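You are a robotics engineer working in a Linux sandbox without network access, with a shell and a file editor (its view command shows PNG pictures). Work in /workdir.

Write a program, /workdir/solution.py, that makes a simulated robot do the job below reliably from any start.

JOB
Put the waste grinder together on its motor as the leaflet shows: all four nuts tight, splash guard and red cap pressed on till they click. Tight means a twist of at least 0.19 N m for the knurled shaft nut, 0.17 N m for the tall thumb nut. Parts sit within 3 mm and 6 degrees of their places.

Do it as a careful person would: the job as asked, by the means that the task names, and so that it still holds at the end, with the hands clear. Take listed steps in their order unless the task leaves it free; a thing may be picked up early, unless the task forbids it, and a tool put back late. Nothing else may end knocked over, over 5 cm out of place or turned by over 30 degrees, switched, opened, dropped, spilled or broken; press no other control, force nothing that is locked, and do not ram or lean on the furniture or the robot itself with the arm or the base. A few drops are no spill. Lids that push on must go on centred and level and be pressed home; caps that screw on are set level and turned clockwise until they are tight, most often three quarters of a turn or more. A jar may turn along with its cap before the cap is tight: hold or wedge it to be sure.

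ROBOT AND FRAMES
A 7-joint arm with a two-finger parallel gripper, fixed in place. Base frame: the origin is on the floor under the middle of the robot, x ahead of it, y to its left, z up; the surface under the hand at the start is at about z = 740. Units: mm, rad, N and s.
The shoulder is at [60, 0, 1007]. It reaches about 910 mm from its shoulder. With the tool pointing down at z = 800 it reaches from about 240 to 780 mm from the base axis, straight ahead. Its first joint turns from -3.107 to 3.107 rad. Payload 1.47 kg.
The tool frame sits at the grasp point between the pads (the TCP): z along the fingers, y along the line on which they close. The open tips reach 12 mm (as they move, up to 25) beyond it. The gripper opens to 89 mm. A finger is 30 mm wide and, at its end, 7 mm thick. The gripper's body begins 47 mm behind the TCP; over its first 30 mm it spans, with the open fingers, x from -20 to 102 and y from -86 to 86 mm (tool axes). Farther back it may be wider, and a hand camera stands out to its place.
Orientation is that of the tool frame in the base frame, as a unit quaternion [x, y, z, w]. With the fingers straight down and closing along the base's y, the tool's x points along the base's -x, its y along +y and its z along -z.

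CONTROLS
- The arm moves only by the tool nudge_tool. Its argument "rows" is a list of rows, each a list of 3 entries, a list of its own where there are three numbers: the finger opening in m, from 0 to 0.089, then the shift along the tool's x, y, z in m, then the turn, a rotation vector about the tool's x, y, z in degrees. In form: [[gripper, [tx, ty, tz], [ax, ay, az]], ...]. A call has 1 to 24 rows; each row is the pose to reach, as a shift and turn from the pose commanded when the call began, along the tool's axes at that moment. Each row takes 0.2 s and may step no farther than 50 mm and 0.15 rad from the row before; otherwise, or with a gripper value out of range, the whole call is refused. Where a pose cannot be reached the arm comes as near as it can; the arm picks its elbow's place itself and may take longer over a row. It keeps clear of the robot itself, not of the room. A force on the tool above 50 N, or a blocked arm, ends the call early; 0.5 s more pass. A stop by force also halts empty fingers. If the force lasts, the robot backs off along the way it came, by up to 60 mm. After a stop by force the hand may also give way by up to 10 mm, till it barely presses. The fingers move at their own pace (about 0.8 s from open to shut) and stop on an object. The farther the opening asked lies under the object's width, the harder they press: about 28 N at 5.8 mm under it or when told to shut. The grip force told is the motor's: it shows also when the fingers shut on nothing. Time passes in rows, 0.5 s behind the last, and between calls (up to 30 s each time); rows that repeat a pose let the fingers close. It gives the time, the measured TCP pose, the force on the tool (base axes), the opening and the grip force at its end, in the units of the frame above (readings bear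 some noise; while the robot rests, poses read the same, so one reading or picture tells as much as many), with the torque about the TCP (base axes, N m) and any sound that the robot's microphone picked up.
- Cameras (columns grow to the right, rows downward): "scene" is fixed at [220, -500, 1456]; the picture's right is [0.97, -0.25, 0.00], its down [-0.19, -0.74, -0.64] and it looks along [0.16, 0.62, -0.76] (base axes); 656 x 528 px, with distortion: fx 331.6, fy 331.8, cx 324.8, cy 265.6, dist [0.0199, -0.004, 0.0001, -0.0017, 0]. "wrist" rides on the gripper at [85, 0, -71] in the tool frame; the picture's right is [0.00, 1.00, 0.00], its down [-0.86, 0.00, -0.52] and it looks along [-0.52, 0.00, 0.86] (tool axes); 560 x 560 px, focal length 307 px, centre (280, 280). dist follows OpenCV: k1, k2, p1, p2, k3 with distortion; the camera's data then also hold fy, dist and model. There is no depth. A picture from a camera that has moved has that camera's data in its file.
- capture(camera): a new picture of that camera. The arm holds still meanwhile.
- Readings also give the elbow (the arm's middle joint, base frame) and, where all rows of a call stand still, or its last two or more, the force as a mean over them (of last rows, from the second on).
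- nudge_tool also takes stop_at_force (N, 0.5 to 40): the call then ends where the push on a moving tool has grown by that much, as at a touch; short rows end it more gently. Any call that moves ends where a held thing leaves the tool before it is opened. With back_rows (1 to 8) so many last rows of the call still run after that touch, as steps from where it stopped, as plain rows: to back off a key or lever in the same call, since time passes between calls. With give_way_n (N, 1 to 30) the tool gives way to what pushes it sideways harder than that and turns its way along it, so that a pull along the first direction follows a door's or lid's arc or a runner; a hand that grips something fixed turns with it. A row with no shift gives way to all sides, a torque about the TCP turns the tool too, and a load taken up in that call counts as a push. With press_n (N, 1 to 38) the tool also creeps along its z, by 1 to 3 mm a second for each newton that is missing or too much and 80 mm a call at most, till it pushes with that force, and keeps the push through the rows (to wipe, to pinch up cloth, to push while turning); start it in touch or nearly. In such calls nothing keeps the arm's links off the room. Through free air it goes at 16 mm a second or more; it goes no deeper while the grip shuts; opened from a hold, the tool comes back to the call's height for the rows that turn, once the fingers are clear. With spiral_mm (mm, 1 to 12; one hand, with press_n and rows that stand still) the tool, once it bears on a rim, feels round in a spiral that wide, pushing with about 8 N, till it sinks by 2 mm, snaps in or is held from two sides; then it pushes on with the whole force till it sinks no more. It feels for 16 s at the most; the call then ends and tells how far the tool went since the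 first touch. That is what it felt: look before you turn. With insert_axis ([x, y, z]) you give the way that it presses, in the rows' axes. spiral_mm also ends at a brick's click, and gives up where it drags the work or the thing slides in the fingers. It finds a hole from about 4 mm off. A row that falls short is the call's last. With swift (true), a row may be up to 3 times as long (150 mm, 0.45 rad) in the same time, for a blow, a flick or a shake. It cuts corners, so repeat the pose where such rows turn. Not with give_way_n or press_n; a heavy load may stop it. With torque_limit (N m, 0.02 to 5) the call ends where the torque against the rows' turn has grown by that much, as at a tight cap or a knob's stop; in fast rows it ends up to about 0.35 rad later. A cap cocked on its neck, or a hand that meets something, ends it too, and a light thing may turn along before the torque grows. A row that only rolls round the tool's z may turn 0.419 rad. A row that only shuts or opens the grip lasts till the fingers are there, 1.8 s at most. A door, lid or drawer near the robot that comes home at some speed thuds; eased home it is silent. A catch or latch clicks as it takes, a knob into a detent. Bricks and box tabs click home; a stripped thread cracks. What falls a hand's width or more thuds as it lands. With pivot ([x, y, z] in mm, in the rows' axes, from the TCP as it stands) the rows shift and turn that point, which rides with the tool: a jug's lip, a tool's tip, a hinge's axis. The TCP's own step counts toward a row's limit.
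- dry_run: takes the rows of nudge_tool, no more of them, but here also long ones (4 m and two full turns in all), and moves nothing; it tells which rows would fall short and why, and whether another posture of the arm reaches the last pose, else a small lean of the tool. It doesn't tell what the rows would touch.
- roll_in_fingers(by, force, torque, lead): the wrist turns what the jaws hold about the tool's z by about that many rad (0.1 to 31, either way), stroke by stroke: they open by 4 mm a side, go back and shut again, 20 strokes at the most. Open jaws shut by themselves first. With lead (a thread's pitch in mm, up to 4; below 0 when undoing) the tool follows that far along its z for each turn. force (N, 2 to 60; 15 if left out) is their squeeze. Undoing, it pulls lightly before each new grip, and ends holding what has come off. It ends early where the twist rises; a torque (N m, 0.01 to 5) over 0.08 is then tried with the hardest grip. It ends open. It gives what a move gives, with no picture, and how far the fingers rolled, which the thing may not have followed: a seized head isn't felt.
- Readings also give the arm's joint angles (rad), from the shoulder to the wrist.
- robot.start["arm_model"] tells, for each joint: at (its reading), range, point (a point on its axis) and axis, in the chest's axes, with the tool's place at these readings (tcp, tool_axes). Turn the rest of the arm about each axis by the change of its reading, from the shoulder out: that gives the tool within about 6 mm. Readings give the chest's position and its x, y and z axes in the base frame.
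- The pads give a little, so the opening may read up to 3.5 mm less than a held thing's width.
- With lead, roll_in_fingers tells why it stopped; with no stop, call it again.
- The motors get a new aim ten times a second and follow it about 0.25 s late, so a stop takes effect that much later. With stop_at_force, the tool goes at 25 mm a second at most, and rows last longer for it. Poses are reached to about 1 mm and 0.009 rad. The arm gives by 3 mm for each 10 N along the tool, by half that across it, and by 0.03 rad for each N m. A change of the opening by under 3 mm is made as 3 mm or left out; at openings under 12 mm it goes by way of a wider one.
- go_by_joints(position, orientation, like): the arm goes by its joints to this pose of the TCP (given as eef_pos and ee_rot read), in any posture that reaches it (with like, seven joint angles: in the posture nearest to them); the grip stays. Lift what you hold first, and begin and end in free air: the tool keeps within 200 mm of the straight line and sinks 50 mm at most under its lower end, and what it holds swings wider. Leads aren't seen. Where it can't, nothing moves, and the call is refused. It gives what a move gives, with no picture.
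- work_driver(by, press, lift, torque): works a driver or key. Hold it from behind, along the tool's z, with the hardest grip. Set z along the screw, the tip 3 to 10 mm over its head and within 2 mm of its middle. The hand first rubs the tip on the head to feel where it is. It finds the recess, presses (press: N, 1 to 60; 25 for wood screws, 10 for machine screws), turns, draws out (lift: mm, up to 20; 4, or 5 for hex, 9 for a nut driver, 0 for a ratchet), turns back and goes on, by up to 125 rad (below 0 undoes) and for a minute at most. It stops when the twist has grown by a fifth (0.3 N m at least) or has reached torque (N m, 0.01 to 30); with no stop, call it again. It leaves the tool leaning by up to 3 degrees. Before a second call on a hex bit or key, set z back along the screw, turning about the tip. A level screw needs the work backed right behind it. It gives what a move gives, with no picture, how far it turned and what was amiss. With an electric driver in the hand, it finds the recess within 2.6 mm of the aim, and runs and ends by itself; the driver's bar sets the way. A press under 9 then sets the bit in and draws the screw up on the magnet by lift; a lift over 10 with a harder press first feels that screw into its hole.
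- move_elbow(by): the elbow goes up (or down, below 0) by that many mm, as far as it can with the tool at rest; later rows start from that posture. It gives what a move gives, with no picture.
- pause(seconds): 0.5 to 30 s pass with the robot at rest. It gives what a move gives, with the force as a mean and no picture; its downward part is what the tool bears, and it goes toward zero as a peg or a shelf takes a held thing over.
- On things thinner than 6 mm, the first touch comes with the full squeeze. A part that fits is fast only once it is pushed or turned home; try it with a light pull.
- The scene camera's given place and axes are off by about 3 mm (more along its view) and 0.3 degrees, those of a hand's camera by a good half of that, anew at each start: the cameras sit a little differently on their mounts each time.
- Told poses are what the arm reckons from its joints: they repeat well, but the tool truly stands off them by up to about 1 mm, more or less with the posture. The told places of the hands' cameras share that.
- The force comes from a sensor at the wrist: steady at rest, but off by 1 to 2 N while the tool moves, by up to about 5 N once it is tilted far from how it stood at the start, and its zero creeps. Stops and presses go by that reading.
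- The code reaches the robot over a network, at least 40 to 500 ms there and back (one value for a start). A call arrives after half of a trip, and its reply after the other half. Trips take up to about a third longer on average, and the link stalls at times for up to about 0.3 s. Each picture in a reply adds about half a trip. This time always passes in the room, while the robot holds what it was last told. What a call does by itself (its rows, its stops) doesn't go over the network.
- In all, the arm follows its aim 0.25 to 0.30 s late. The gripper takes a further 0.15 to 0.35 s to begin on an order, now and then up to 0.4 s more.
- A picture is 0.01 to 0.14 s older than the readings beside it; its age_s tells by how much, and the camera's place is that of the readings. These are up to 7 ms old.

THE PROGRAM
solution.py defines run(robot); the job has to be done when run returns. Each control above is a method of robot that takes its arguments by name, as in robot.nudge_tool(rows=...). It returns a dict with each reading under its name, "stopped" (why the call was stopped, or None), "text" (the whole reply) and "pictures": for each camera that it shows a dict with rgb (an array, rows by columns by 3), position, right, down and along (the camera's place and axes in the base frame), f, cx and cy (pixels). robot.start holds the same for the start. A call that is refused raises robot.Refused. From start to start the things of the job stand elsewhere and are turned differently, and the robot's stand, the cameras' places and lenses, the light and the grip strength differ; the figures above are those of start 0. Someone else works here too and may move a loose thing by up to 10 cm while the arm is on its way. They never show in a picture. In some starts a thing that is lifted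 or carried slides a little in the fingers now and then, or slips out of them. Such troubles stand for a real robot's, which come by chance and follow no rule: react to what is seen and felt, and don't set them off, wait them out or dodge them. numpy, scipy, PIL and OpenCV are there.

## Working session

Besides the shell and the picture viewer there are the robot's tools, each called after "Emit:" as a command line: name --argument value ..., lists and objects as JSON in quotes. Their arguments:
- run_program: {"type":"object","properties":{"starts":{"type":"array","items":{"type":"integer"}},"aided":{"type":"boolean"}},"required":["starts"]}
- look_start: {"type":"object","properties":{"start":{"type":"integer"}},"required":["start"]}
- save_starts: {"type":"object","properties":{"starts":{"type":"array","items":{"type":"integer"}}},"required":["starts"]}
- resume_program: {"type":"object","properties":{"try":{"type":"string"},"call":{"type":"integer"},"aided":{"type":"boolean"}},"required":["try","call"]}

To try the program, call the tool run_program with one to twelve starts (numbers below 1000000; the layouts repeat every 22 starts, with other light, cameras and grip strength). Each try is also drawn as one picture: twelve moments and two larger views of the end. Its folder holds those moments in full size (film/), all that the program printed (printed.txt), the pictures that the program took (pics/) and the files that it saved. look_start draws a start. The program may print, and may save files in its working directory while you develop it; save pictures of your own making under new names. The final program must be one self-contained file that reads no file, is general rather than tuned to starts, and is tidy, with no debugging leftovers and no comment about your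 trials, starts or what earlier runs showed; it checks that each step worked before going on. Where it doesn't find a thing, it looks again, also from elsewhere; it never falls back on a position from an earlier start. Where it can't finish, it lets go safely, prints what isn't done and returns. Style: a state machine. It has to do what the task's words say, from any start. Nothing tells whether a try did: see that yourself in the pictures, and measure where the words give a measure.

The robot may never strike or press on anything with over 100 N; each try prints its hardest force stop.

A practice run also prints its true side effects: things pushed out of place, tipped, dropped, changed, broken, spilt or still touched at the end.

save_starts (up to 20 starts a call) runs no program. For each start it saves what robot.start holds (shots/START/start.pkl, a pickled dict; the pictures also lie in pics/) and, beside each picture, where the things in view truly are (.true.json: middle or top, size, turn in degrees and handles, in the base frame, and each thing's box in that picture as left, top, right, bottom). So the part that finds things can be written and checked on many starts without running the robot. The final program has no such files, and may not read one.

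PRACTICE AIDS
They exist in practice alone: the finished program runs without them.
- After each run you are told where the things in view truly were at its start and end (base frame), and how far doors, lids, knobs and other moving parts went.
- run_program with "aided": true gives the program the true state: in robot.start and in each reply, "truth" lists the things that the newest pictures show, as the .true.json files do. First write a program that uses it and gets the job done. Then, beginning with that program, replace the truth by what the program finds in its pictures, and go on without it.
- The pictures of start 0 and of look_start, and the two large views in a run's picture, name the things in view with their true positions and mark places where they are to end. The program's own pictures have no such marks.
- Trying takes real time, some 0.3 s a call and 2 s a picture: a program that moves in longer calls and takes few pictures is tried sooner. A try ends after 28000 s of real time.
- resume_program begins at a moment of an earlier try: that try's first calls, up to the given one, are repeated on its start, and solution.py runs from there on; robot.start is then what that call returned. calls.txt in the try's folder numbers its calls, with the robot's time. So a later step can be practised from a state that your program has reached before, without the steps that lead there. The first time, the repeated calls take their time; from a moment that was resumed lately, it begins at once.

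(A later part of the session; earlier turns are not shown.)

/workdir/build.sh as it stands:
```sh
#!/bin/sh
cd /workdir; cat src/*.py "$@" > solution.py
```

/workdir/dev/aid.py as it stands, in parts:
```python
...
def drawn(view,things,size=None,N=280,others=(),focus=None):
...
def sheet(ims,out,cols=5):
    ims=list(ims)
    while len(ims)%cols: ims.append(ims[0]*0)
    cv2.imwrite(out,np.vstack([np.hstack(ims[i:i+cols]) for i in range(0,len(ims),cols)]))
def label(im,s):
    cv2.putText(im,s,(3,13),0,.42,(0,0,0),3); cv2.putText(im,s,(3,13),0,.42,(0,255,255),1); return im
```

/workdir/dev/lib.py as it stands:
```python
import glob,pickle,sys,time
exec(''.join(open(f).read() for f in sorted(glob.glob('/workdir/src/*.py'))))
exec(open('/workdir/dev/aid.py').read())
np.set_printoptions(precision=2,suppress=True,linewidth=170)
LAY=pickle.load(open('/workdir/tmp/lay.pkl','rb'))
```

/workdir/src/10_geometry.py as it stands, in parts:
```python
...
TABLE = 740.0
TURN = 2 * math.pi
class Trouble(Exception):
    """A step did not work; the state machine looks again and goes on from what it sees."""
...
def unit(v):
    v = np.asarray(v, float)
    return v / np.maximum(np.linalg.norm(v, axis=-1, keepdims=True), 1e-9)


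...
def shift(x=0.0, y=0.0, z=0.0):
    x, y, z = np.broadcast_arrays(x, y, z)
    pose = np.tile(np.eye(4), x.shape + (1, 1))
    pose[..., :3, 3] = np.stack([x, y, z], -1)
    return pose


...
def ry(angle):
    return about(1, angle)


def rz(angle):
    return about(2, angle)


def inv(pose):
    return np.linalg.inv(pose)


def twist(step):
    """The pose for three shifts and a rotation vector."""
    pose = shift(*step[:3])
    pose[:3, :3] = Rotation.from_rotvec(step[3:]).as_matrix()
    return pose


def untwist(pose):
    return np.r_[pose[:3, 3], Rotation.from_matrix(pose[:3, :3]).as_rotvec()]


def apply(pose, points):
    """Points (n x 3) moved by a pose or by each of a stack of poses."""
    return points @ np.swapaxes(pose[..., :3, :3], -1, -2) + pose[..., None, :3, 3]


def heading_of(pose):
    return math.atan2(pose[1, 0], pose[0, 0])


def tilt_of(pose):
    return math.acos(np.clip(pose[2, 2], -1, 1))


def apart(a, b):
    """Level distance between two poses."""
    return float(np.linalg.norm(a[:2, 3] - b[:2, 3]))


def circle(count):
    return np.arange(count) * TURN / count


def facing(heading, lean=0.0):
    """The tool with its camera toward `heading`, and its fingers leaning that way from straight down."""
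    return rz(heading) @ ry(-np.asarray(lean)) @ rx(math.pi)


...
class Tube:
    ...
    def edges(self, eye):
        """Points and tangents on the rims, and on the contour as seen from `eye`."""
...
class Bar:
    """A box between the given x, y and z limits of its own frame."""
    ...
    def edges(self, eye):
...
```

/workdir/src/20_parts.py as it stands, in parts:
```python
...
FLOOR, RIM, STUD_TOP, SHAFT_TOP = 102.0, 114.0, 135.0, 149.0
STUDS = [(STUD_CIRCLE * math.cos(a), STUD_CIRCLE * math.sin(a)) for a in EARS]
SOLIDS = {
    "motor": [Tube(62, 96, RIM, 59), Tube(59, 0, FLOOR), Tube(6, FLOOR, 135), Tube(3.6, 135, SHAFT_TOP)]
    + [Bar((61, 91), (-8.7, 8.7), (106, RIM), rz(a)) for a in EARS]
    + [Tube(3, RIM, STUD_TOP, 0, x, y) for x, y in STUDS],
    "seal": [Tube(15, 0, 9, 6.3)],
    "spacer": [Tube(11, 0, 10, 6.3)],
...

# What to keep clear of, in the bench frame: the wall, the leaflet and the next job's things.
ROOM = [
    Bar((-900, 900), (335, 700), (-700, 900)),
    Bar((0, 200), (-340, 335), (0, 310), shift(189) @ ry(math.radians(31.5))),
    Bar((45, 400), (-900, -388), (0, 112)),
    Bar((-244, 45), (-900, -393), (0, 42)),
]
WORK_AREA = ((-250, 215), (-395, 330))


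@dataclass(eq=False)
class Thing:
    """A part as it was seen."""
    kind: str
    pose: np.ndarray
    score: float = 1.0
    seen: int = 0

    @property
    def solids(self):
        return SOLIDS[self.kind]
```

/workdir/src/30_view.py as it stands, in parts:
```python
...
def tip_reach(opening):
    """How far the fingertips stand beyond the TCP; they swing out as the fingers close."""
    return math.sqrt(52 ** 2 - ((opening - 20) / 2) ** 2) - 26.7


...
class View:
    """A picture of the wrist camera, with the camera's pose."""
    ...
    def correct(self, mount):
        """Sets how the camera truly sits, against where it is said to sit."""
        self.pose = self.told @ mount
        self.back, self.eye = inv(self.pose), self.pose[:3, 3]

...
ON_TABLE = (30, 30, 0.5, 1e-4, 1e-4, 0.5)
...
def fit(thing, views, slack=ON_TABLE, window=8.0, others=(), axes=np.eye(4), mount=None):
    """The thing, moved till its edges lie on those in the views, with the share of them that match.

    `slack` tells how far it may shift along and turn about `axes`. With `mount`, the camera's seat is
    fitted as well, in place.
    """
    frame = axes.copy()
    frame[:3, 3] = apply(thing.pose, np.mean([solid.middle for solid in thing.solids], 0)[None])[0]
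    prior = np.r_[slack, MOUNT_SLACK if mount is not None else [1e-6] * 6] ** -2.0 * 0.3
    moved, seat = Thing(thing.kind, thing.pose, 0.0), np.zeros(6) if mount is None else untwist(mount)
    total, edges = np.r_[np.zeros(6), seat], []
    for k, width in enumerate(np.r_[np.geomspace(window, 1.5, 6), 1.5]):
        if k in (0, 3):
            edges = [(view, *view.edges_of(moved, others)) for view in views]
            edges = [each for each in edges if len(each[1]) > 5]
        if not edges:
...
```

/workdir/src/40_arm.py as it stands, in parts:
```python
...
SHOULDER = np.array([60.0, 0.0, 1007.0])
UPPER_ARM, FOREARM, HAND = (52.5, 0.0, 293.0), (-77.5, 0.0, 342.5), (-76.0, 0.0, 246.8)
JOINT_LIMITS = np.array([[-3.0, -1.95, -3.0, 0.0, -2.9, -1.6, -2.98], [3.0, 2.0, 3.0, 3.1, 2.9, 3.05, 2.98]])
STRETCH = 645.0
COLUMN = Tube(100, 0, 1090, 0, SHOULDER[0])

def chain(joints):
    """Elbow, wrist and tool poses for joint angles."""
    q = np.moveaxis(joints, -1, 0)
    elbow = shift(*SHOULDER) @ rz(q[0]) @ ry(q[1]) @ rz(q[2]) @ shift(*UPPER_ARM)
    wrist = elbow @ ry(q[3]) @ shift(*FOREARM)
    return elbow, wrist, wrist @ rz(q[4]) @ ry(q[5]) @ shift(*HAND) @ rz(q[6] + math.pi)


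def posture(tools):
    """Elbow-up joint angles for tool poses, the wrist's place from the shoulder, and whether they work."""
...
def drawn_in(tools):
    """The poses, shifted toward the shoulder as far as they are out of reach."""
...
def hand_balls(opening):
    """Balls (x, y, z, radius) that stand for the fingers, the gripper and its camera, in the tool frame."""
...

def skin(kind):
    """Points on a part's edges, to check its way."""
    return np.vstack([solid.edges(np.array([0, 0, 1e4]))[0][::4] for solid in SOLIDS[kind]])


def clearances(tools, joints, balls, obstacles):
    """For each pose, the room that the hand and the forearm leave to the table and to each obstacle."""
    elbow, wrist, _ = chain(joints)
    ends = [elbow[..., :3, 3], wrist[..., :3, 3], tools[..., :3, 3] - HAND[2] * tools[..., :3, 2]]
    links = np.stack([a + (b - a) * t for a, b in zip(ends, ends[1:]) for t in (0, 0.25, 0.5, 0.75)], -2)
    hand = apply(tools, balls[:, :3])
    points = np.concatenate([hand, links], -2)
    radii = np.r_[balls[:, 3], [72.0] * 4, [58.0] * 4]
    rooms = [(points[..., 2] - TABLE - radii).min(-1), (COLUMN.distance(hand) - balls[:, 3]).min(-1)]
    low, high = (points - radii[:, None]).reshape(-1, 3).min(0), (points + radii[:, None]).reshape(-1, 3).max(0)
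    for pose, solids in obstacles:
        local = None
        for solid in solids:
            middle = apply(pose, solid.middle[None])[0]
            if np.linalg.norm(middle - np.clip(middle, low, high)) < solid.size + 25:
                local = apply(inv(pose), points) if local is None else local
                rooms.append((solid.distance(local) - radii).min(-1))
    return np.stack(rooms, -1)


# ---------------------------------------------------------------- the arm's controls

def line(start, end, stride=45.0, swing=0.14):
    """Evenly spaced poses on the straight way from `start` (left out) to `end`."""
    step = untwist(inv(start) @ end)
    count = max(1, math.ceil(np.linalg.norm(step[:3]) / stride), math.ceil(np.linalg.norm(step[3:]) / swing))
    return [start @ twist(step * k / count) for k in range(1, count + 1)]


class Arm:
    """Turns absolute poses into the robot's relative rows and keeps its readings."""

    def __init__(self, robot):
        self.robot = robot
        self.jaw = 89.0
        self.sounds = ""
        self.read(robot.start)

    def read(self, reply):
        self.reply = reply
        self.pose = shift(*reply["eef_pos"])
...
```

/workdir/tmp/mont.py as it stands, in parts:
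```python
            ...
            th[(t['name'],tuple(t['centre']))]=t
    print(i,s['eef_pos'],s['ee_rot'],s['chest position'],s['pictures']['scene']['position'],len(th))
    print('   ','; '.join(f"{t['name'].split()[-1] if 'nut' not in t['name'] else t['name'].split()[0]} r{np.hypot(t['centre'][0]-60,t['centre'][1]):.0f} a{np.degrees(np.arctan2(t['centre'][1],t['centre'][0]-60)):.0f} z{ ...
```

View /workdir/tmp/a.png

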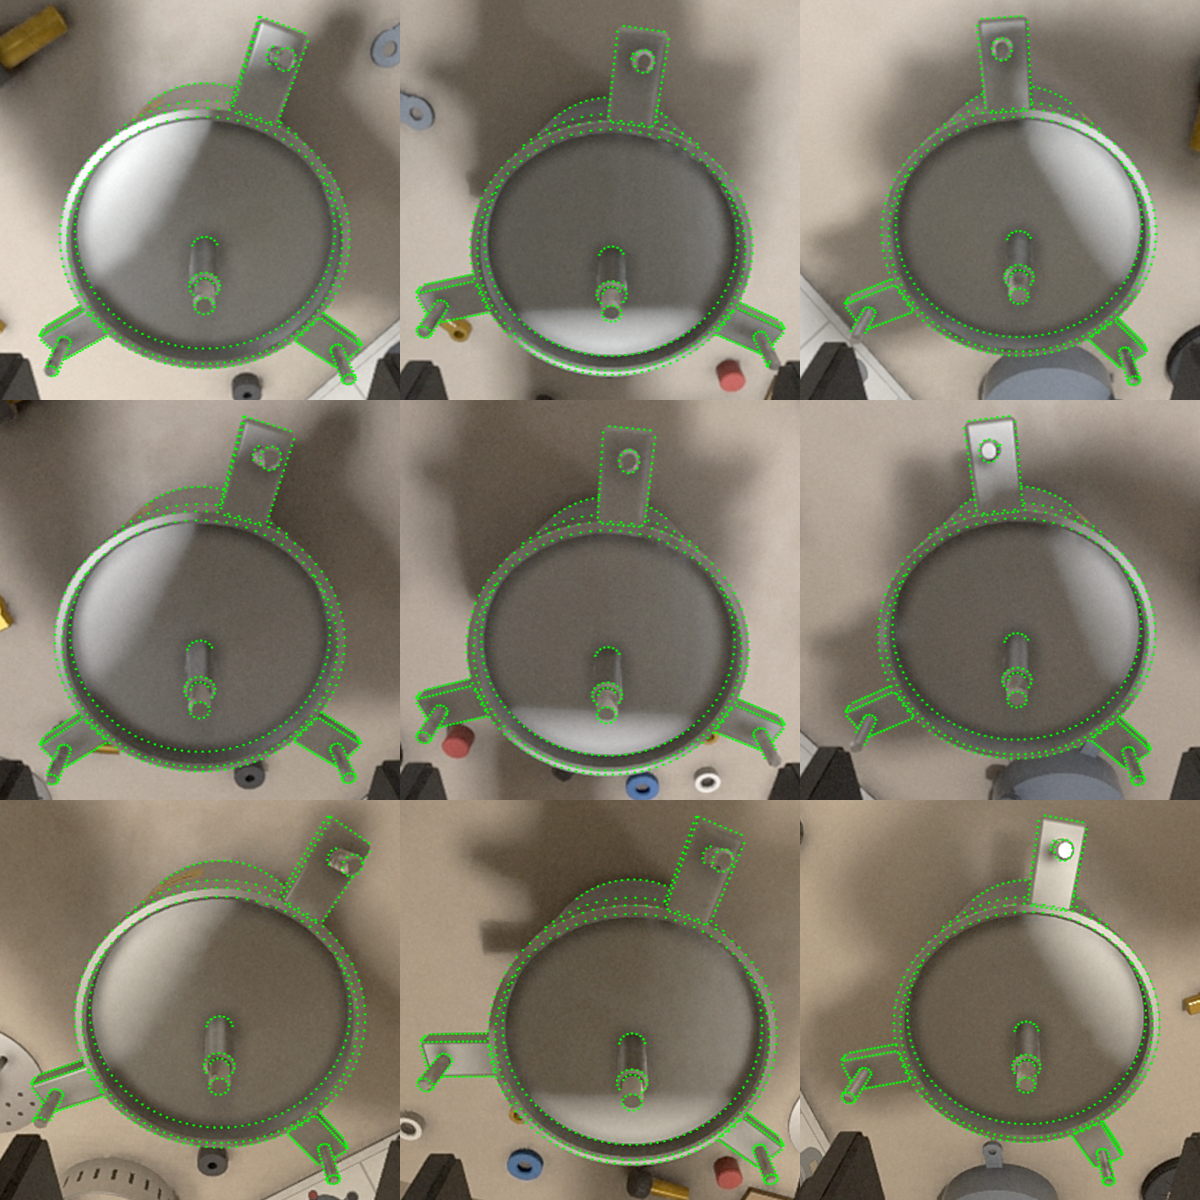

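```bash
cd /workdir && python3 - <<'E'
p='src/40_arm.py'; s=open(p).read()
s=s[:s.index('def skin(kind)')]
s+='''def clearances(tools, joints, balls, obstacles):
    """For each pose, the room that the hand and the forearm leave to the table and to each obstacle."""
    elbow, wrist, _ = chain(joints)
    ends = [elbow[..., :3, 3], wrist[..., :3, 3], tools[..., :3, 3] - HAND[2] * tools[..., :3, 2]]
    links = np.stack([a + (b - a) * t for a, b in zip(ends, ends[1:]) for t in (0, 0.25, 0.5, 0.75)], -2)
    hand = apply(tools, balls[:, :3])
    points = np.concatenate([hand, links], -2)
    radii = np.broadcast_to(np.r_[balls[:, 3], [72.0] * 4, [58.0] * 4], points.shape[:-1])
    rooms = [(points[..., 2] - TABLE - radii).min(-1), (COLUMN.distance(hand) - balls[:, 3]).min(-1)]
    for thing in obstacles:
        middle, size = thing.bounds
        near = ((points - middle) ** 2).sum(-1) < (radii + size + FAR) ** 2
        gaps = np.full(near.shape, FAR)
        gaps[near] = thing.distance(points[near]) - radii[near]
        rooms.append(gaps.min(-1))
    return np.stack(rooms, -1)


# ---------------------------------------------------------------- the arm's controls

def line(start, end, stride=45.0, swing=0.14):
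    """Evenly spaced poses on the straight way from `start` (left out) to `end`."""
    step = untwist(inv(start) @ end)
    count = max(1, math.ceil(np.linalg.norm(step[:3]) / stride), math.ceil(np.linalg.norm(step[3:]) / swing))
    return [start @ twist(step * k / count) for k in range(1, count + 1)]


class Arm:
    """Turns absolute poses into the robot's relative rows; keeps the readings and the commanded pose."""

    def __init__(self, robot):
        self.robot = robot
        self.jaw = 89.0
        self.mount = np.eye(4)
        self.read(robot.start)
        self.aim = self.pose

    def read(self, reply):
        self.reply = reply
        self.pose = shift(*reply["eef_pos"])
        self.pose[:3, :3] = Rotation.from_quat(reply["ee_rot"]).as_matrix()
        self.force, self.moment = np.array(reply["contact_force"]), np.array(reply["moment"])
        self.opening, self.joints = reply["opening"], np.array(reply["joint angles"])
        self.stopped = reply["stopped"]

    def follow(self, poses, jaw=None, **options):
        """Goes through the poses, a row each; returns why it stopped early, or None."""
        self.jaw = self.jaw if jaw is None else float(np.clip(jaw, 0, 89))
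        for first in range(0, len(poses), 24):
            batch = poses[first:first + 24]
            steps = [untwist(inv(self.aim) @ pose) for pose in batch]
            rows = [[self.jaw / 1000, (s[:3] / 1000).tolist(), np.degrees(s[3:]).tolist()] for s in steps]
            self.read(self.robot.nudge_tool(rows=rows, **options))
            self.aim = self.pose if self.stopped or "press_n" in options else batch[-1]
            if self.stopped:
                break
        return self.stopped

    def move(self, pose, stride=45.0, **options):
        return self.follow(line(self.aim, pose, stride), **options)

    def rise(self, height, **options):
        return self.move(shift(z=height) @ self.aim, **options)

    def set_jaw(self, opening):
        self.follow([self.aim], jaw=opening)

    def swing(self, pose):
        """Goes by the joints to a pose in the elbow-up posture."""
        self.read(self.robot.go_by_joints(
            position=pose[:3, 3].tolist(), orientation=Rotation.from_matrix(pose[:3, :3]).as_quat().tolist(),
            like=posture(pose)[0].tolist()))
        self.aim = self.pose if self.stopped else pose
        return self.stopped

    def picture(self):
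        view = View(self.robot.capture(camera="wrist")["pictures"]["wrist"], self.opening)
        view.correct(self.mount)
        return view
'''
s=s.replace('STRETCH = 645.0\n','STRETCH, FAR = 645.0, 40.0\n')
open(p,'w').write(s)

p='src/20_parts.py'; s=open(p).read()
a=s.index('# What to keep clear of'); 
s=s[:a].rstrip()[:-1]+'''    # What to keep clear of, in the bench frame: the wall, the leaflet and the next job's things.
    "room": [Bar((-900, 900), (335, 700), (-700, 900)),
             Bar((0, 200), (-340, 335), (0, 310), shift(189) @ ry(math.radians(31.5))),
             Bar((45, 400), (-900, -388), (0, 112)), Bar((-244, 45), (-900, -393), (0, 42))],
}
WORK_AREA = ((-250, 215), (-395, 330))


@dataclass(eq=False)
class Thing:
    """A part at a pose; `score` and `seen` tell how well and on how many edge points it matched a picture."""
    kind: str
    pose: np.ndarray
    score: float = 1.0
    seen: int = 0

    @property
    def solids(self):
        return SOLIDS[self.kind]

    @property
    def bounds(self):
        """The middle and the radius of a ball round it."""
        middle = np.mean([solid.middle for solid in self.solids], 0)
        size = max(np.linalg.norm(solid.middle - middle) + solid.size for solid in self.solids)
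        return apply(self.pose, middle[None])[0], size

    @property
    def skin(self):
        """Points on its rims and corners."""
        return apply(self.pose, np.vstack([solid.edges(solid.middle)[0][::4] for solid in self.solids]))

    @property
    def lying(self):
        return tilt_of(self.pose) > 0.8

    def distance(self, points):
        local = apply(inv(self.pose), points)
        return np.min([solid.distance(local) for solid in self.solids], 0)
'''
open(p,'w').write(s)
p='src/30_view.py'; s=open(p).read()
s=s.replace("frame[:3, 3] = apply(thing.pose, np.mean([solid.middle for solid in thing.solids], 0)[None])[0]","frame[:3, 3] = thing.bounds[0]")
open(p,'w').write(s)
E
cat > src/50_plan.py <<'E'


# ---------------------------------------------------------------- planning grips

@dataclass
class Hold:
    """How a kind is gripped: the pads meet it at `level`, `aside` from its axis, and reach `bite` lower."""
    width: float
    level: float
    bite: float
    gap: float = 16.0
    aside: float = 0.0


HOLDS = {
    "seal": Hold(30, 5.5, 3.5), "spacer": Hold(22, 6, 4), "plate": Hold(26, 11.5, 5, 12),
    "lug": Hold(16, 6.5, 4.5, 14), "shaft nut": Hold(25.6, 10, 6), "ring": Hold(5, 33, 7, 17, 54.5),
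    "hopper": Hold(79, 75, 6.5, 10), "thumb nut": Hold(25, 48, 5), "guard": Hold(29, 9, 6, 14, 30.5),
    "cap": Hold(22, 12, 6.5),
}
LYING_HOLD = Hold(25, 46.8, 9.5)
LEANS = np.radians([0, 8, -8, 16, -16, 23, -23, 30, -30, 38])
RISES = np.array([0, 8, 17, 27, 40, 55, 75, 100, 125, 150, 175, 200, 230])
RELEASE_GAP = 10.0


def hold_of(thing):
    return LYING_HOLD if thing.lying else HOLDS[thing.kind]


def grips(thing):
    """Tool poses that take the thing: all round it where it is round, upright or leaning."""
    hold, headings = hold_of(thing), circle(24)
    if thing.lying:
        headings = math.atan2(thing.pose[1, 2], thing.pose[0, 2]) + circle(2)
    elif thing.kind == "lug":
        headings = heading_of(thing.pose) + circle(2)
    asides = (hold.aside, -hold.aside) if hold.aside else (0.0,)
    heading, lean, aside = (each.ravel() for each in np.meshgrid(headings, LEANS, asides))
    slope, side = np.tan(np.abs(lean)) + 1e-9, np.where(lean < 0, -1, 1)
    behind = (np.minimum(30 * np.cos(lean), hold.bite / slope) - hold.bite * slope) / 2
    corner = shift(*(thing.pose @ shift(z=hold.level))[:3, 3]) @ rz(heading) @ shift(-side * behind, aside, -hold.bite)
    return corner @ facing(0, lean) @ shift(15 * side, 0, -tip_reach(hold.width))


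def load_balls(thing, tool):
    """The thing's skin as balls that ride with the tool."""
    points = apply(inv(tool), thing.skin)
    return np.c_[points, np.zeros(len(points))]


def columns(tools):
    """The ways straight up from tool poses, drawn in where the reach ends."""
    return drawn_in(shift(z=RISES) @ tools[..., None, :, :])


def effort(tools, opening, obstacles, straight, sweep=0.0):
    """The cost of coming down to each tool pose: infinite where the arm can't, more where it leans or is cramped.

    The last `straight` mm must be plumb, and there must be room to turn by `sweep` either way.
    """
    shape, tools = tools.shape[:-2], tools.reshape(-1, 4, 4)
    _, first, back = np.unique(np.round(tools[:, :3] * [20, 20, 20, 1]).reshape(-1, 12) + 0.0, True, True, axis=0)
    tools = tools[first]
    cost = np.full(len(tools), np.inf)
    joints, wrist, good = posture(tools)
    good &= posture(shift(z=straight) @ tools)[2] & (tools[:, 2, 2] < -0.5)
    if good.any():
        chosen = tools[good]
        ways = columns(chosen)
        for turn in (sweep, -sweep) if sweep else ():
            foot = shift(*np.moveaxis(apply(chosen, np.array([[0, 0, 20.0]]))[:, 0], -1, 0))
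            ways = np.concatenate([ways, (foot @ rz(turn) @ inv(foot) @ chosen)[:, None]], 1)
        way_joints, _, reached = posture(ways)
        rooms = clearances(ways, way_joints, hand_balls(opening), obstacles).min(1)
        smooth = np.abs(way_joints - joints[good, None]).max((1, 2)) < 1.5
        cost[good] = np.where(reached.all(1) & smooth & (rooms.min(1) > 1.0), (8 * np.exp(-rooms[:, 1:] / 4)).sum(1), np.inf)
    lean = np.arccos(np.clip(-tools[:, 2, 2], -1, 1))
    stretch = np.linalg.norm(wrist, axis=-1)
    cost += 4 * lean + 0.1 * joints[:, 6] ** 2 + 0.3 * joints[:, 4] ** 2 + np.exp((np.minimum(stretch, 700) - STRETCH) / 12)
    return cost[back.ravel()].reshape(shape)


@dataclass
class Move:
    """A part's way from where it is to a goal."""
    thing: Thing
    tool: np.ndarray
    goal: np.ndarray
    cost: float


def plan_move(thing, goals, extras, obstacles, straight, sweep=0.0):
    """The cheapest grip and goal, of goals that cost `extras` more; None if no grip serves both ends."""
    hold, tools = hold_of(thing), grips(thing)
    taking = effort(tools, hold.width + hold.gap, obstacles + [thing], 15)
    tools, taking = tools[np.isfinite(taking)], taking[np.isfinite(taking)]
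    if not len(tools):
        return None
    ends = goals[None] @ inv(thing.pose) @ tools[:, None]
    costs = taking[:, None] + extras + effort(ends, min(hold.width + RELEASE_GAP, 89), obstacles, straight, sweep)
    grip, goal = np.unravel_index(costs.argmin(), costs.shape)
    return Move(thing, tools[grip], goals[goal], costs[grip, goal]) if np.isfinite(costs[grip, goal]) else None
E
cat > tmp/t2.py <<'E'
exec(open('/workdir/dev/lib.py').read())
for L in range(22):
    T=[x for x in map(from_truth,LAY[L]) if x]; B=[t for t in T if t.kind=='motor'][0].pose
    obs=T+[Thing('room',B)]; out=[]; t0=time.time()
    any_=rz(circle(24))
    plate=B@shift(z=121)@rz(TURN/4)
    steps=[('seal',B@shift(z=102)@any_,55),('spacer',B@shift(z=111)@any_,45),('plate',plate@rz(circle(2)),35),('lug',(plate@shift(33,0,4))[None],25),('lug',(plate@rz(math.pi)@shift(33,0,4))[None],25),('shaft nut',B@shift(z=137.5)@any_,20),('ring',B@shift(z=102)@any_,50),('hopper',(B@shift(z=114))[None],42)]
    steps+=[('thumb nut',B@shift(x,y,119)@any_,25) for x,y in STUDS]+[('guard',B@shift(z=183)@any_,20),('cap',B@shift(-66,0,168.5)@any_,25)]
    loose=[t for t in T if t.kind not in('motor','holder')]; H=[t for t in T if t.kind=='holder'][0]
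    def d(tool): return '%d'%round(math.degrees(math.asin(tool[2,0])))
    for k,g,st in steps:
        t=[x for x in loose if x.kind==k][0]; loose.remove(t); obs.remove(t)
        if k=='thumb nut':
            t=Thing(k,H.pose@shift(0,0,8.5))
        m=plan_move(t,g,0,obs,st,.45*('nut' in k))
        out.append(k[:3]+(':--' if not m else ':%s/%.0f'%(d(m.tool),m.cost)))
        obs.append(Thing(k,g[0]))
    print(L,' '.join(out),'%.1fs'%(time.time()-t0))
E
python3 tmp/t2.py
```

```text
0 sea:0/6 spa:-8/6 pla:0/5 lug:0/7 lug:0/7 sha:0/6 rin:0/6 hop:0/5 thu:0/3 thu:0/4 thu:0/4 gua:0/3 cap:0/5 13.2s
1 sea:0/5 spa:-- pla:0/5 lug:0/7 lug:0/7 sha:0/5 rin:23/10 hop:8/4 thu:16/4 thu:0/4 thu:0/4 gua:0/3 cap:0/6 7.6s
2 sea:0/5 spa:-8/6 pla:0/5 lug:0/7 lug:0/7 sha:0/5 rin:0/6 hop:0/2 thu:0/3 thu:0/4 thu:0/4 gua:0/3 cap:0/4 11.9s
3 sea:0/5 spa:-8/6 pla:0/5 lug:0/8 lug:0/10 sha:0/5 rin:0/6 hop:0/6 thu:0/3 thu:0/4 thu:0/3 gua:0/3 cap:0/6 13.1s
4 sea:0/6 spa:-8/6 pla:0/5 lug:-- lug:0/7 sha:-8/5 rin:0/6 hop:0/5 thu:0/3 thu:0/3 thu:0/3 gua:0/3 cap:0/5 12.7sTraceback (most recent call last):
  File "/workdir/tmp/t2.py", line 3, in <module>
    T=[x for x in map(from_truth,LAY[L]) if x]; B=[t for t in T if t.kind=='motor'][0].pose
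                                                  ~~~~~~~~~~~~~~~~~~~~~~~~~~~~~~~~~^^^
IndexError: list index out of range
```

```bash
cd /workdir && cat > src/60_hand.py <<'E'


# ---------------------------------------------------------------- moving about

class Mover:
    """Moves the hand, and what it holds, clear of the things that are known."""

    def __init__(self, robot):
        self.arm = Arm(robot)
        self.loose, self.built, self.room = [], [], []
        self.held = None

    @property
    def obstacles(self):
        return self.loose + self.built + self.room

    def carried(self, tool=None):
        """The held part as it stands with the tool there, or where it is now."""
        return Thing(self.held.kind, (self.arm.pose if tool is None else tool) @ self.held.pose)

    def balls(self):
        balls = hand_balls(self.arm.opening)
        return np.vstack([balls, load_balls(self.held, np.eye(4))]) if self.held else balls

    def headroom(self, tool):
        """How far the tool must rise to pass over everything."""
        balls = self.balls()
        sky = max([TABLE + SHAFT_TOP] + [thing.skin[:, 2].max() for thing in self.built]) + 30
        return max(sky - (apply(tool, balls[:, :3])[:, 2] - balls[:, 3]).min(), 0)

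    def climb(self, tool, start, end, **options):
        """Goes up or down over a tool pose, from one height over it to another."""
        heights = np.linspace(start, end, 2 + int(abs(end - start) / 25))
        marks = [self.arm.aim] + list(drawn_in(shift(z=heights[1:]) @ tool))
        return self.arm.follow([pose for a, b in zip(marks, marks[1:]) for pose in line(a, b)], **options)

    def lift(self):
        height = self.headroom(self.arm.aim)
        if height > 3 and self.climb(self.arm.aim, 0, height):
            raise Trouble(f"stopped while lifting: {self.arm.stopped}")

    def way_is_clear(self, poses):
        marks = posture(np.array(poses))[0]
        joints = np.vstack([np.linspace(a, b, 25) for a, b in zip(marks, marks[1:])])
        rooms = clearances(chain(joints)[2], joints, self.balls(), self.obstacles).min(1)
        return rooms.min() > min(12, rooms[0] - 1, rooms[-1] - 1)

    def travel(self, pose):
        """Lifts the hand and takes it to a pose in free air."""
        self.lift()
        ends = [self.arm.aim, pose]
        inner = [drawn_back(end) for end in ends]
        for route in ([pose], [inner[0], pose], [inner[1], pose], inner + [pose]):
            if self.way_is_clear(ends[:1] + route):
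                break
        for mark in route:
            joints = np.array([posture(self.arm.aim)[0], posture(mark)[0]])
            legs = 1 + int(abs(joints[1, 0] - joints[0, 0]) / 0.9)
            for leg in list(chain(np.linspace(*joints, legs + 1)[1:-1])[2]) + [mark]:
                if self.arm.swing(leg):
                    raise Trouble(f"stopped on the way: {self.arm.stopped}")

    def arrive(self, tool, height):
        """Takes the hand over a tool pose, no lower than `height`; returns how high over it the hand is."""
        height = max(height, self.headroom(tool))
        self.travel(drawn_in(shift(z=height) @ tool))
        return height


def drawn_back(tool):
    """The pose, nearer to the shoulder and higher."""
    out = (tool[:3, 3] - SHOULDER) * [1, 1, 0]
    step = unit(out) * (400 - np.linalg.norm(out)) + [0, 0, max(1070 - tool[2, 3], 0)]
    return shift(*step) @ tool
E
cat > dev/e3.py <<'E'

import pickle
np.set_printoptions(precision=2,suppress=True,linewidth=170)
LOG=open('log.txt','w')
def log(*a): print(*a,file=LOG,flush=True)
def U(P): return untwist(P)*[1,1,1,57.3,57.3,57.3]
class Dev(Mover):
    def __init__(s,robot):
        super().__init__(robot); s.robot=robot; s.n=0; s.ims=[]
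        rd=s.arm.read
        def read(r):
            rd(r); s.n+=1
            ex=[l for l in r['text'].splitlines() if l.split(':')[0] not in('t','eef_pos','ee_rot','contact_force','moment','opening','grasp_force','joint angles','elbow','chest position','chest axes','mean force','joints allow a turn about the tool\'s z of') and 'truth' not in l[:8]]
            if ex: log('      >',s.n,' | '.join(ex)[:400])
        s.arm.read=read
    def pic(s): s.n+=1; return s.arm.picture()
    def truth(s):
        s.n+=2
        T=[]
        for c in('scene','wrist'):
            for t in s.robot.capture(camera=c)['truth']:
                if not any(t['centre']==u['centre'] for u in T): T.append(t)
        return [x for x in map(from_truth,T) if x]
    def show(s,v,things,txt,**k):
        s.ims.append(label(drawn(v,things,others=things,**k),f'{s.n} {txt}')); sheet(s.ims,'sheet.png',6)
    def st(s,txt):
        a=s.arm; log('   ',s.n,txt,'F',a.force,'M',a.moment,'open',a.opening,'grip',a.reply['grasp_force'],'err',U(inv(a.aim)@a.pose))
    def start(s):
        a=s.arm
        p=a.pose[:3,3]-SHOULDER; az=math.atan2(p[1],p[0])
        home=shift(*SHOULDER)@rz(az)@shift(270,0,150)
        near=a.pose.copy(); near[:3,3]=home[:3,3]; a.move(near); a.swing(home@facing(0))
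        a.swing(shift(*SHOULDER)@rz(az*.7)@shift(400,0,200)@facing(0,.7))
        T=s.truth(); m=[t for t in T if t.kind=='motor'][0]
        s.loose=[t for t in T if t is not m]; s.built=[m]; s.room=[Thing('room',m.pose)]
        d=m.pose[:3,3]-SHOULDER; T=drawn_in(shift(*m.pose[:2,3],945)@facing(math.atan2(d[1],d[0]))); V=[]
        for k in(-2.1,0,2.1): s.travel(T@rz(k)); V.append(s.pic())
        m=fit(m,V,mount=a.mount); m=fit(m,V,window=3,mount=a.mount); s.built=[m]; s.B=m.pose
        log('motor',U(m.pose),'mount',U(a.mount),[t.kind for t in s.loose])
    def pick(s,t,planner):
        a=s.arm
        for k in range(3):
            s.loose.remove(t); m=planner(t); s.loose.append(t); hold=hold_of(t)
            log(t.kind,'plan',m.cost,'lean',np.degrees(np.arcsin(m.tool[2,0])),'j',posture(m.tool)[0])
            a.set_jaw(hold.width+hold.gap)
            h=s.arrive(m.tool,50); 
            s.climb(m.tool,h,35,stop_at_force=8); s.st('pre')
            u=min([x for x in s.truth() if x.kind==t.kind],key=lambda x:apart(x.pose,t.pose))
            if apart(u.pose,t.pose)>5 and not t.lying: log('MOVED'); t.pose=u.pose; continue
            break
        v=s.pic(); f=fit(t,[v],slack=ON_TABLE if not t.lying else (9,9,.5,.03,.03,.2),window=8); log('   fit',U(inv(t.pose)@f.pose),f.score); s.show(v,[f],'pre %.2f'%f.score)
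        G=inv(t.pose)@m.tool; tool=f.pose@G
        if t.kind not in('lug','plate','hopper') and not t.lying: f.pose=shift(*(f.pose-t.pose)[:3,3])@t.pose; tool=f.pose@G
        a.move(shift(z=35)@tool); a.move(tool,stop_at_force=6); s.st('down')
        a.set_jaw(0); s.st('shut')
        v=s.pic(); g=fit(f,[v],slack=(2,2,.3,1e-4,1e-4,.05),window=5); log('   fit shut',U(inv(f.pose)@g.pose),g.score); s.show(v,[g],'shut %.2f'%g.score)
        if t.kind not in('lug','plate','hopper') and not t.lying: g.pose=shift(*(g.pose-f.pose)[:3,3])@f.pose
        s.loose.remove(t); s.held=Thing(t.kind,inv(a.pose)@g.pose); log('   held',U(s.held.pose)[:3])
        s.lift(); s.st('lifted')
        return m
    def hover(s,goal,straight,target):
        a=s.arm; tool=goal@inv(s.held.pose)
        h=s.arrive(tool,straight); s.climb(tool,h,straight,stop_at_force=8); s.st('hover')
        v=s.pic(); c=s.carried(); f=fit(c,[v],slack=(2,.3,.5,.01,.05,.01),axes=a.pose,window=5)
        b=fit(target,[v],slack=(2,2,.3,1e-4,1e-4,.01),window=4,others=s.built[1:]+[f])
        log('   in hand',U(inv(c.pose)@f.pose),f.score,'target',U(inv(target.pose)@b.pose),b.score,b.seen); s.show(v,[f,b],'hover')
        yaw=rz(0) if c.kind in('lug','plate','hopper') else rz(-heading_of(inv(c.pose)@f.pose))
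        s.held.pose=inv(a.pose)@shift(*(f.pose-c.pose)[:3,3])@c.pose
        goal=shift(*(b.pose-target.pose)[:2,3],0)@goal
        tool=goal@inv(s.held.pose); a.move(shift(z=straight)@tool); s.st('aligned')
        return tool,goal
    def lower(s,tool,goal,force=5):
        a=s.arm; a.move(shift(z=-3)@tool,stop_at_force=force); s.st('lowered'); e=U(inv(goal)@s.carried().pose); log('   seat',e); return e[2]
    def release(s):
        a=s.arm; c=s.carried(); a.set_jaw(HOLDS[c.kind].width+RELEASE_GAP); s.st('opened'); s.held=None
        s.climb(a.aim,0,40); v=s.pic(); f=fit(c,[v],slack=(2,2,2,.02,.02,.05),others=s.built); log('   after',U(inv(s.B)@f.pose),f.score); s.show(v,[f],'after',size=130)
        return f
    def step(s,kind,goals,straight,sweep=0.,t=None):
        t=t or [x for x in s.loose if x.kind==kind][0]
        m=s.pick(t,lambda t:plan_move(t,goals,0,s.obstacles,straight,sweep))
        tool,goal=s.hover(m.goal,straight,s.built[0]); z=s.lower(tool,goal)
        return tool,goal,z
    def put(s,kind,goals,straight):
        tool,goal,z=s.step(kind,goals,straight)
        if z>1.5:
            a=s.arm; a.follow([a.aim]*2,press_n=12,spiral_mm=3,insert_axis=list(-a.aim[2,:3])); s.st('spiral'); log('   seat',U(inv(goal)@s.carried().pose))
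        f=s.release(); s.built.append(f); return f
ANY=rz(circle(24))
E
cat > dev/r1.py <<'E'
def run(robot):
    d=Dev(robot); d.start(); B=d.B; a=d.arm
    d.put('seal',B@shift(z=102)@ANY,55)
    d.put('spacer',B@shift(z=111)@ANY,45)
    p=d.put('plate',B@shift(z=121)@rz(TURN/4+circle(2)),35)
    P=shift(*B[:2,3],740+125)@rz(heading_of(p.pose))
    for k in (0,1): d.put('lug',(P@rz(k*math.pi)@shift(33))[None],22)
    tool,goal,z=d.step('shaft nut',B@shift(z=137.5)@ANY,20,.45)
    log('END',d.n,list(B.ravel()))
E
./build.sh dev/aid.py dev/e3.py dev/r1.py
```

```text
(no output)
```

Emit:
run_program --starts '[0]' --aided true

```text
start 0: the program ran to its end; ended at 192 s after 128 calls; force stops 0; side effects: sd nut is still touched; picture: runs/012_start0/film.png
truly, at the start (base frame, mm): shaft seal middle [294.0, 265.0, 744.0], turned -108.0 degrees; shaft spacer middle [276.0, -207.0, 745.0], turned -5.0 degrees; spinning plate middle [449.0, -269.0, 748.0], turned 83.0 degrees; swivel lug middle [370.0, 162.0, 746.0], turned 48.0 degrees; swivel lug middle [423.0, -143.0, 746.0], turned -17.0 degrees; grind ring middle [672.0, -250.0, 760.0], turned 107.0 degrees; grinder hopper middle [560.0, 254.0, 781.0], turned -87.0 degrees; knurled shaft nut middle [632.0, -73.0, 748.0], turned 90.0 degrees; tall thumb nut middle [276.0, 98.0, 750.0], turned -141.0 degrees; tall thumb nut middle [332.0, -300.0, 751.0], turned -174.0 degrees; tall thumb nut middle [363.0, 53.0, 751.0], turned 147.0 degrees; splash guard middle [395.0, 275.0, 748.0], turned 111.0 degrees; inlet cap middle [349.0, -70.0, 749.0], turned 41.0 degrees; grinder motor middle [507.0, 50.0, 814.0], turned -90.0 degrees; nut holder middle [328.0, -175.0, 751.0], turned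 -90.0 degrees
truly, at the end (base frame, mm): spinning plate middle [493.0, 50.0, 870.0], turned 91.0 degrees; swivel lug middle [493.0, 87.0, 870.0], turned 91.0 degrees; swivel lug middle [494.0, 12.0, 870.0], turned -89.0 degrees; grind ring middle [672.0, -250.0, 760.0], turned 107.0 degrees; grinder hopper middle [560.0, 254.0, 781.0], turned -87.0 degrees; knurled shaft nut middle [494.0, 51.0, 896.0], turned -135.0 degrees; tall thumb nut middle [276.0, 98.0, 750.0], turned -141.0 degrees; tall thumb nut middle [332.0, -300.0, 751.0], turned -174.0 degrees; tall thumb nut middle [363.0, 53.0, 751.0], turned 147.0 degrees; splash guard middle [395.0, 275.0, 748.0], turned 111.0 degrees; inlet cap middle [349.0, -70.0, 749.0], turned 41.0 degrees; grinder motor middle [507.0, 50.0, 814.0], turned -90.0 degrees; leaflet middle [776.0, 97.0, 873.0], turned -88.0 degrees; nut holder middle [328.0, -175.0, 751.0], turned -90.0 degrees; resin cartridge middle [573.0, -365.0, 795.0], turned -90.0 degrees
```

```bash
cd /workdir && cat runs/012_start0/log.txt | cut -c1-210
```

```text
motor [493.32  49.75 739.97   0.     0.    -0.2 ] mount [ 0.13  0.13 -0.29 -0.28  0.24  0.15] ['seal', 'spacer', 'plate', 'lug', 'lug', 'ring', 'hopper', 'shaft nut', 'thumb nut', 'thumb nut', 'thumb nut', 'gua
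seal plan 5.147759007729145 lean 0.0 j [ 0.85  0.06  0.    2.67 -0.    0.41  0.32]
    14 pre F [0.1 0.1 0.2] M [ 0.    0.   -0.02] open 46.3 grip 0.1 err [-0.14  0.04  0.06 -0.11 -0.03 -0.13]
   fit [-1.05  1.36 -0.77 -0.   -0.   -0.  ] 0.7104055571953768
    19 down F [0.1 0.  0. ] M [0.   0.02 0.  ] open 46.3 grip 0.0 err [-0.09 -0.08 -0.12 -0.11 -0.03 -0.13]
    20 shut F [-0.1  0.   0. ] M [ 0.   -0.02 -0.01] open 25.2 grip 28.1 err [-0.18 -0.13 -0.02 -0.11 -0.03 -0.13]
   fit shut [-0.52 -0.47 -0.17  0.    0.   -0.  ] 0.5025680600014135
   held [ 0.27 -0.62 27.25]
    22 lifted F [-0.2 -0.2  0.2] M [ 0.02 -0.04 -0.02] open 25.2 grip 28.4 err [-0.36 -0.01 -0.22 -0.08 -0.14 -0.13]
    24 hover F [0.1 0.1 0.1] M [-0.03  0.02 -0.01] open 25.2 grip 27.5 err [ 0.48  0.5   0.02 -0.   -0.09  0.06]
   in hand [ 0.99 -0.3  -0.3   2.76  3.33  0.06] 0.4693894733780022 target [-0.01  0.05 -0.41 -0.   -0.    0.04] 0.5497166401862882 488
    26 aligned F [0.2 0.1 0.2] M [-0.03  0.02  0.  ] open 25.2 grip 28.0 err [ 0.8   0.04  0.22 -0.   -0.09  0.06]
      > 27 stopped in row 2: the force on the tool changed by as much as was asked; the commanded pose now lies on the row's line, as far along as the tool got
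    27 lowered F [-0.4  0.1  0.1] M [-0.04  0.01 -0.01] open 28.8 grip 27.7 err [ 0.  0.  0.  0. -0.  0.]
   seat [-0.04 -0.1  30.98 -0.06 -0.06 -0.06]
      > 28 the tool went since the first touch: [-0.8, -0.7, -31.7] | stopped in row 2: it sank and bears again, or is held from two sides; the commanded pose is now the measured one
    28 spiral F [0.6 0.  0.8] M [-0.01  0.03 -0.01] open 29.3 grip 27.7 err [0. 0. 0. 0. 0. 0.]
   seat [ 0.66 -0.31 -0.82 -0.06  0.1  -0.06]
    29 opened F [0.3 0.1 0.3] M [-0.01  0.06 -0.01] open 40.3 grip 0.0 err [-0.1  -0.    0.    0.11  0.   -0.  ]
   after [  -0.37   -0.17  101.24   -0.32    0.09 -135.07] 0.8889705313770175
spacer plan 5.262714252903591 lean -8.0 j [-0.77 -0.02 -0.    2.73  0.01  0.58  0.02]
    35 pre F [0.  0.1 0.2] M [-0.03 -0.01 -0.01] open 37.2 grip 0.0 err [-0.11  0.14 -0.26 -0.04 -0.18 -0.09]
   fit [ 0.89 -0.31 -0.02  0.    0.   -0.  ] 0.6064771902015367
    40 down F [ 0.   0.1 -0.1] M [-0.02  0.   -0.01] open 37.2 grip 0.1 err [-0.21  0.05  0.24 -0.04 -0.18 -0.09]
    41 shut F [-0.1  0.   0.1] M [-0.01 -0.01 -0.01] open 21.6 grip 28.2 err [-0.28  0.12  0.25 -0.04 -0.18 -0.09]
   fit shut [-0.04  0.6  -0.17  0.   -0.   -0.  ] 0.5265093570809056
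   held [ 1.45 -0.58 29.18]
    43 lifted F [0.1 0.1 0. ] M [-0.02  0.   -0.02] open 21.6 grip 27.9 err [-0.32  0.26 -0.03 -0.04 -0.18 -0.09]
    45 hover F [ 0.1  0.  -0.1] M [ 0.    0.02 -0.02] open 21.6 grip 27.6 err [-0.23 -0.11 -0.61  0.07  0.04  0.15]
   in hand [ 0.19 -0.4  -0.56 -0.66 -1.14  0.  ] 0.6941425470013752 target [ 0.04 -0.01 -0.22 -0.    0.    0.12] 0.5796646238149257 543
    47 aligned F [ 0.2  0.  -0.2] M [-0.01  0.03 -0.02] open 21.6 grip 28.0 err [ 0.2   0.15 -0.01  0.07  0.04  0.15]
      > 48 stopped in row 2: the force on the tool changed by as much as was asked; the commanded pose now lies on the row's line, as far along as the tool got
    48 lowered F [0.1 0.1 0.6] M [-0.03  0.    0.  ] open 21.6 grip 28.0 err [ 0.  0.  0.  0.  0. -0.]
   seat [ 0.53 -0.2   0.28  0.01 -0.06 -0.16]
    49 opened F [0.1 0.1 0.3] M [-0.01  0.01  0.  ] open 31.7 grip 0.2 err [ 0.  0.  0.  0.  0. -0.]
   after [  0.54   0.21 112.24   0.55   1.41  59.83] 0.7345677561423972
plate plan 4.985187360456166 lean 0.0 j [-0.61  0.34 -0.    2.23 -0.    0.57 -0.61]
    55 pre F [-0.1 -0.3  0.2] M [ 0.03 -0.02 -0.01] open 37.7 grip 0.0 err [-0.   -0.2  -0.09  0.11  0.23 -0.11]
   fit [ 0.62 -0.15 -1.9  -0.    0.   -0.79] 0.7202879868101043
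      > 60 stopped in row 1: the force on the tool changed by as much as was asked; the commanded pose now lies on the row's line, as far along as the tool got
    60 down F [0.  0.3 1.4] M [0.05 0.04 0.  ] open 37.7 grip 0.4 err [ 0. -0.  0. -0.  0.  0.]
    61 shut F [0.  0.5 2.1] M [-0.11  0.02  0.02] open 25.7 grip 27.9 err [ 0.21  0.5  -0.5  -0.    0.    0.  ]
   fit shut [ 0.3   0.18 -0.16 -0.   -0.   -0.34] 0.6862247854099055
   held [-0.66 -0.08 35.96]
    63 lifted F [ 0.1 -0.1 -2.3] M [ 0.02  0.02 -0.02] open 25.7 grip 27.8 err [ 0.09 -0.4   0.26 -0.   -0.11  0.  ]
    65 hover F [ 0.1  0.  -2.2] M [ 0.    0.02 -0.01] open 25.7 grip 28.0 err [ 0.39  0.35 -0.07 -0.02  0.02 -0.22]
   in hand [-0.04  0.25  0.02  0.38  0.38  0.05] 0.6923069935180627 target [ 0.09 -0.   -0.45 -0.   -0.    0.05] 0.6047557081270802 317
    67 aligned F [ 0.1  0.  -2.1] M [-0.01  0.01 -0.02] open 25.7 grip 27.7 err [ 0.04  0.44 -0.09 -0.02  0.02 -0.22]
      > 68 stopped in row 1: the force on the tool changed by as much as was asked; the commanded pose now lies on the row's line, as far along as the tool got
    68 lowered F [ 0.2  0.  -2. ] M [-0.01  0.03  0.  ] open 25.7 grip 27.7 err [ 0.  0.  0. -0.  0.  0.]
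   seat [-0.44  0.09 -1.01 -0.02  0.01  0.1 ]
    69 opened F [ 0.3 -0.1  0.3] M [0.01 0.05 0.01] open 36.5 grip 0.0 err [ 0.1   0.01 -0.2  -0.    0.    0.  ]
   after [  0.85  -0.32 121.16   0.56   1.44  90.99] 0.7299367120824071
lug plan 7.647302290445124 lean 0.0 j [ 0.48  0.04  0.    2.7  -0.    0.41 -0.36]
    75 pre F [ 0.2 -0.2 -0.2] M [ 0.02  0.04 -0.01] open 30.5 grip 0.1 err [-0.1  -0.03 -0.24 -0.06 -0.15 -0.01]
   fit [ 1.   -0.27  0.14  0.    0.    0.12] 0.6936216165824923
    80 down F [0.2 0.  0.2] M [ 0.    0.03 -0.01] open 30.5 grip 0.1 err [ 0.38 -0.15  0.2  -0.06 -0.15  0.11]
    81 shut F [ 0.2 -0.1  0.3] M [ 0.01  0.03 -0.01] open 16.1 grip 27.5 err [ 0.3  -0.08  0.2  -0.06 -0.15  0.11]
   fit shut [-0.54 -0.39 -0.25  0.   -0.   -0.58] 0.6504587759542513
   held [-0.77  0.45 27.31]
    83 lifted F [0.  0.1 0. ] M [-0.03  0.   -0.01] open 16.1 grip 28.0 err [ 0.15  0.05 -0.36 -0.06 -0.15  0.11]
    85 hover F [ 0.5 -0.1 -0.1] M [ 0.01  0.07 -0.01] open 16.1 grip 28.2 err [-0.18 -0.07  0.21  0.06 -0.01  0.05]
   in hand [-0.66  0.11 -0.15  0.08 -0.67  0.26] 0.6431639445331638 target [-0.24 -0.53  0.17 -0.    0.   -0.23] 0.644039745714037 407
    87 aligned F [ 0.5 -0.2 -0.1] M [ 0.03  0.08 -0.01] open 16.1 grip 27.7 err [-0.31  0.08 -0.03  0.06 -0.01  0.05]
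    88 lowered F [-0.4  0.1  3.1] M [-0.02  0.07 -0.02] open 16.1 grip 28.5 err [-0.23  0.58 -2.03  0.06 -0.01  0.05]
   seat [-0.22 -0.55 -0.96  0.06  0.01 -0.05]
    89 opened F [ 0.3 -0.1  0.5] M [ 0.    0.03 -0.01] open 25.9 grip 0.0 err [-0.02  0.49 -0.53  0.06 -0.01  0.05]
   after [ -0.51  30.76 122.12   0.65  -0.48  90.6 ] 0.6245560113924338
lug plan 10.67142601341761 lean -16.0 j [-0.37  0.27 -0.    2.3  -0.03  0.85 -0.05]
    95 pre F [ 0.4 -0.2  0.1] M [ 0.02  0.04 -0.02] open 30.0 grip 0.1 err [-0.06 -0.34 -0.38  0.13  0.05 -0.3 ]
   fit [ 0.29  0.09 -0.83  0.   -0.   -0.64] 0.657968800794349
    100 down F [ 0.3 -0.3  0. ] M [ 0.03  0.03 -0.01] open 30.0 grip 0.2 err [ 0.38 -0.17 -0.54  0.22  0.02  0.11]
    101 shut F [ 0.4 -0.1  0.2] M [ 0.03  0.05 -0.02] open 16.1 grip 27.4 err [ 0.29 -0.27 -0.73  0.23  0.15  0.09]
   fit shut [-0.29  0.68 -0.17  0.    0.   -1.59] 0.7576151267767977
   held [ 8.02 -0.31 30.16]
    103 lifted F [ 0.1 -0.2 -0.6] M [ 0.02  0.05 -0.03] open 16.1 grip 28.3 err [-0.41 -0.18  0.17  0.2  -0.09  0.11]
    105 hover F [ 0.2 -0.3 -0.3] M [0.03 0.02 0.  ] open 16.1 grip 27.5 err [-0.19 -0.63  0.27 -0.11 -0.01  0.15]
   in hand [-0.54  0.42  0.09 -0.05  1.36  0.28] 0.592801948165018 target [ 0.23  0.23 -0.72  0.    0.   -0.03] 0.549859213948199 399
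    107 aligned F [ 0.3 -0.2 -0.1] M [0.01 0.04 0.01] open 16.1 grip 28.0 err [-0.5  -0.72 -0.05 -0.2  -0.08  0.08]
    108 lowered F [0.2 0.2 2.7] M [0.   0.07 0.01] open 16.1 grip 28.3 err [-0.28 -0.2  -1.36 -0.12  0.    0.07]
   seat [ 0.11  0.13 -1.61 -0.13 -0.   -0.03]
    109 opened F [ 0.5 -0.1  0.2] M [-0.02  0.07  0.  ] open 25.9 grip 0.0 err [ 0.03 -0.2  -0.31 -0.2  -0.08  0.08]
   after [  0.86 -34.44 124.92  -0.79   0.61 -88.67] 0.7462846436614552
shaft nut plan 4.8664894470847955 lean 0.0 j [-0.13  0.62 -0.    1.78 -0.    0.74  0.66]
    115 pre F [ 0.8 -0.2  0.4] M [0.03 0.11 0.  ] open 40.8 grip 0.1 err [ 0.07 -0.49  0.32 -0.09 -0.21  0.13]
   fit [-0.84  0.26 -1.33  0.   -0.   -0.  ] 0.786647649147996
    120 down F [ 0.5 -0.3  0.3] M [ 0.05  0.08 -0.01] open 40.8 grip 0.0 err [-0.27 -0.21 -0.4  -0.09 -0.21  0.13]
    121 shut F [ 0.4 -0.2  0.4] M [ 0.04  0.06 -0.01] open 25.2 grip 28.3 err [-0.27 -0.21 -0.3  -0.09 -0.21  0.13]
   fit shut [ 0.79 -0.37 -0.26 -0.    0.    0.  ] 0.7597185649802236
   held [ 0.08 -0.66 29.79]
    123 lifted F [ 0.5  0.  -0.3] M [ 0.    0.06 -0.01] open 25.2 grip 27.9 err [ 0.29  0.07  0.04  0.   -0.    0.03]
    125 hover F [0.3 0.1 0.1] M [-0.02  0.04 -0.01] open 25.2 grip 27.8 err [ 0.13  0.36 -0.24 -0.08  0.21  0.15]
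   in hand [-0.12  0.65 -0.15 -0.67  0.55  0.02] 0.7952494360567608 target [ 0.04 -0.22 -0.38  0.    0.   -0.06] 0.6547829341042862 376
    127 aligned F [0.1 0.  0. ] M [ 0.    0.02 -0.01] open 25.2 grip 28.2 err [-0.03  0.77 -0.29 -0.08  0.21  0.15]
      > 128 stopped in row 1: the force on the tool changed by as much as was asked; the commanded pose now lies on the row's line, as far along as the tool got
    128 lowered F [-0.1  0.   0.6] M [-0.02  0.1  -0.02] open 25.2 grip 27.5 err [ 0.  0.  0.  0. -0. -0.]
   seat [-0.13  0.02  8.49 -0.1   0.2  -0.15]
END 128 [np.float64(0.9999936383599098), np.float64(0.0035667229215855865), np.float64(4.1560923887090226e-05), np.float64(493.31726456233605), np.float64(-0.00356672276342182), np.float64(0.999993639216611), n
```

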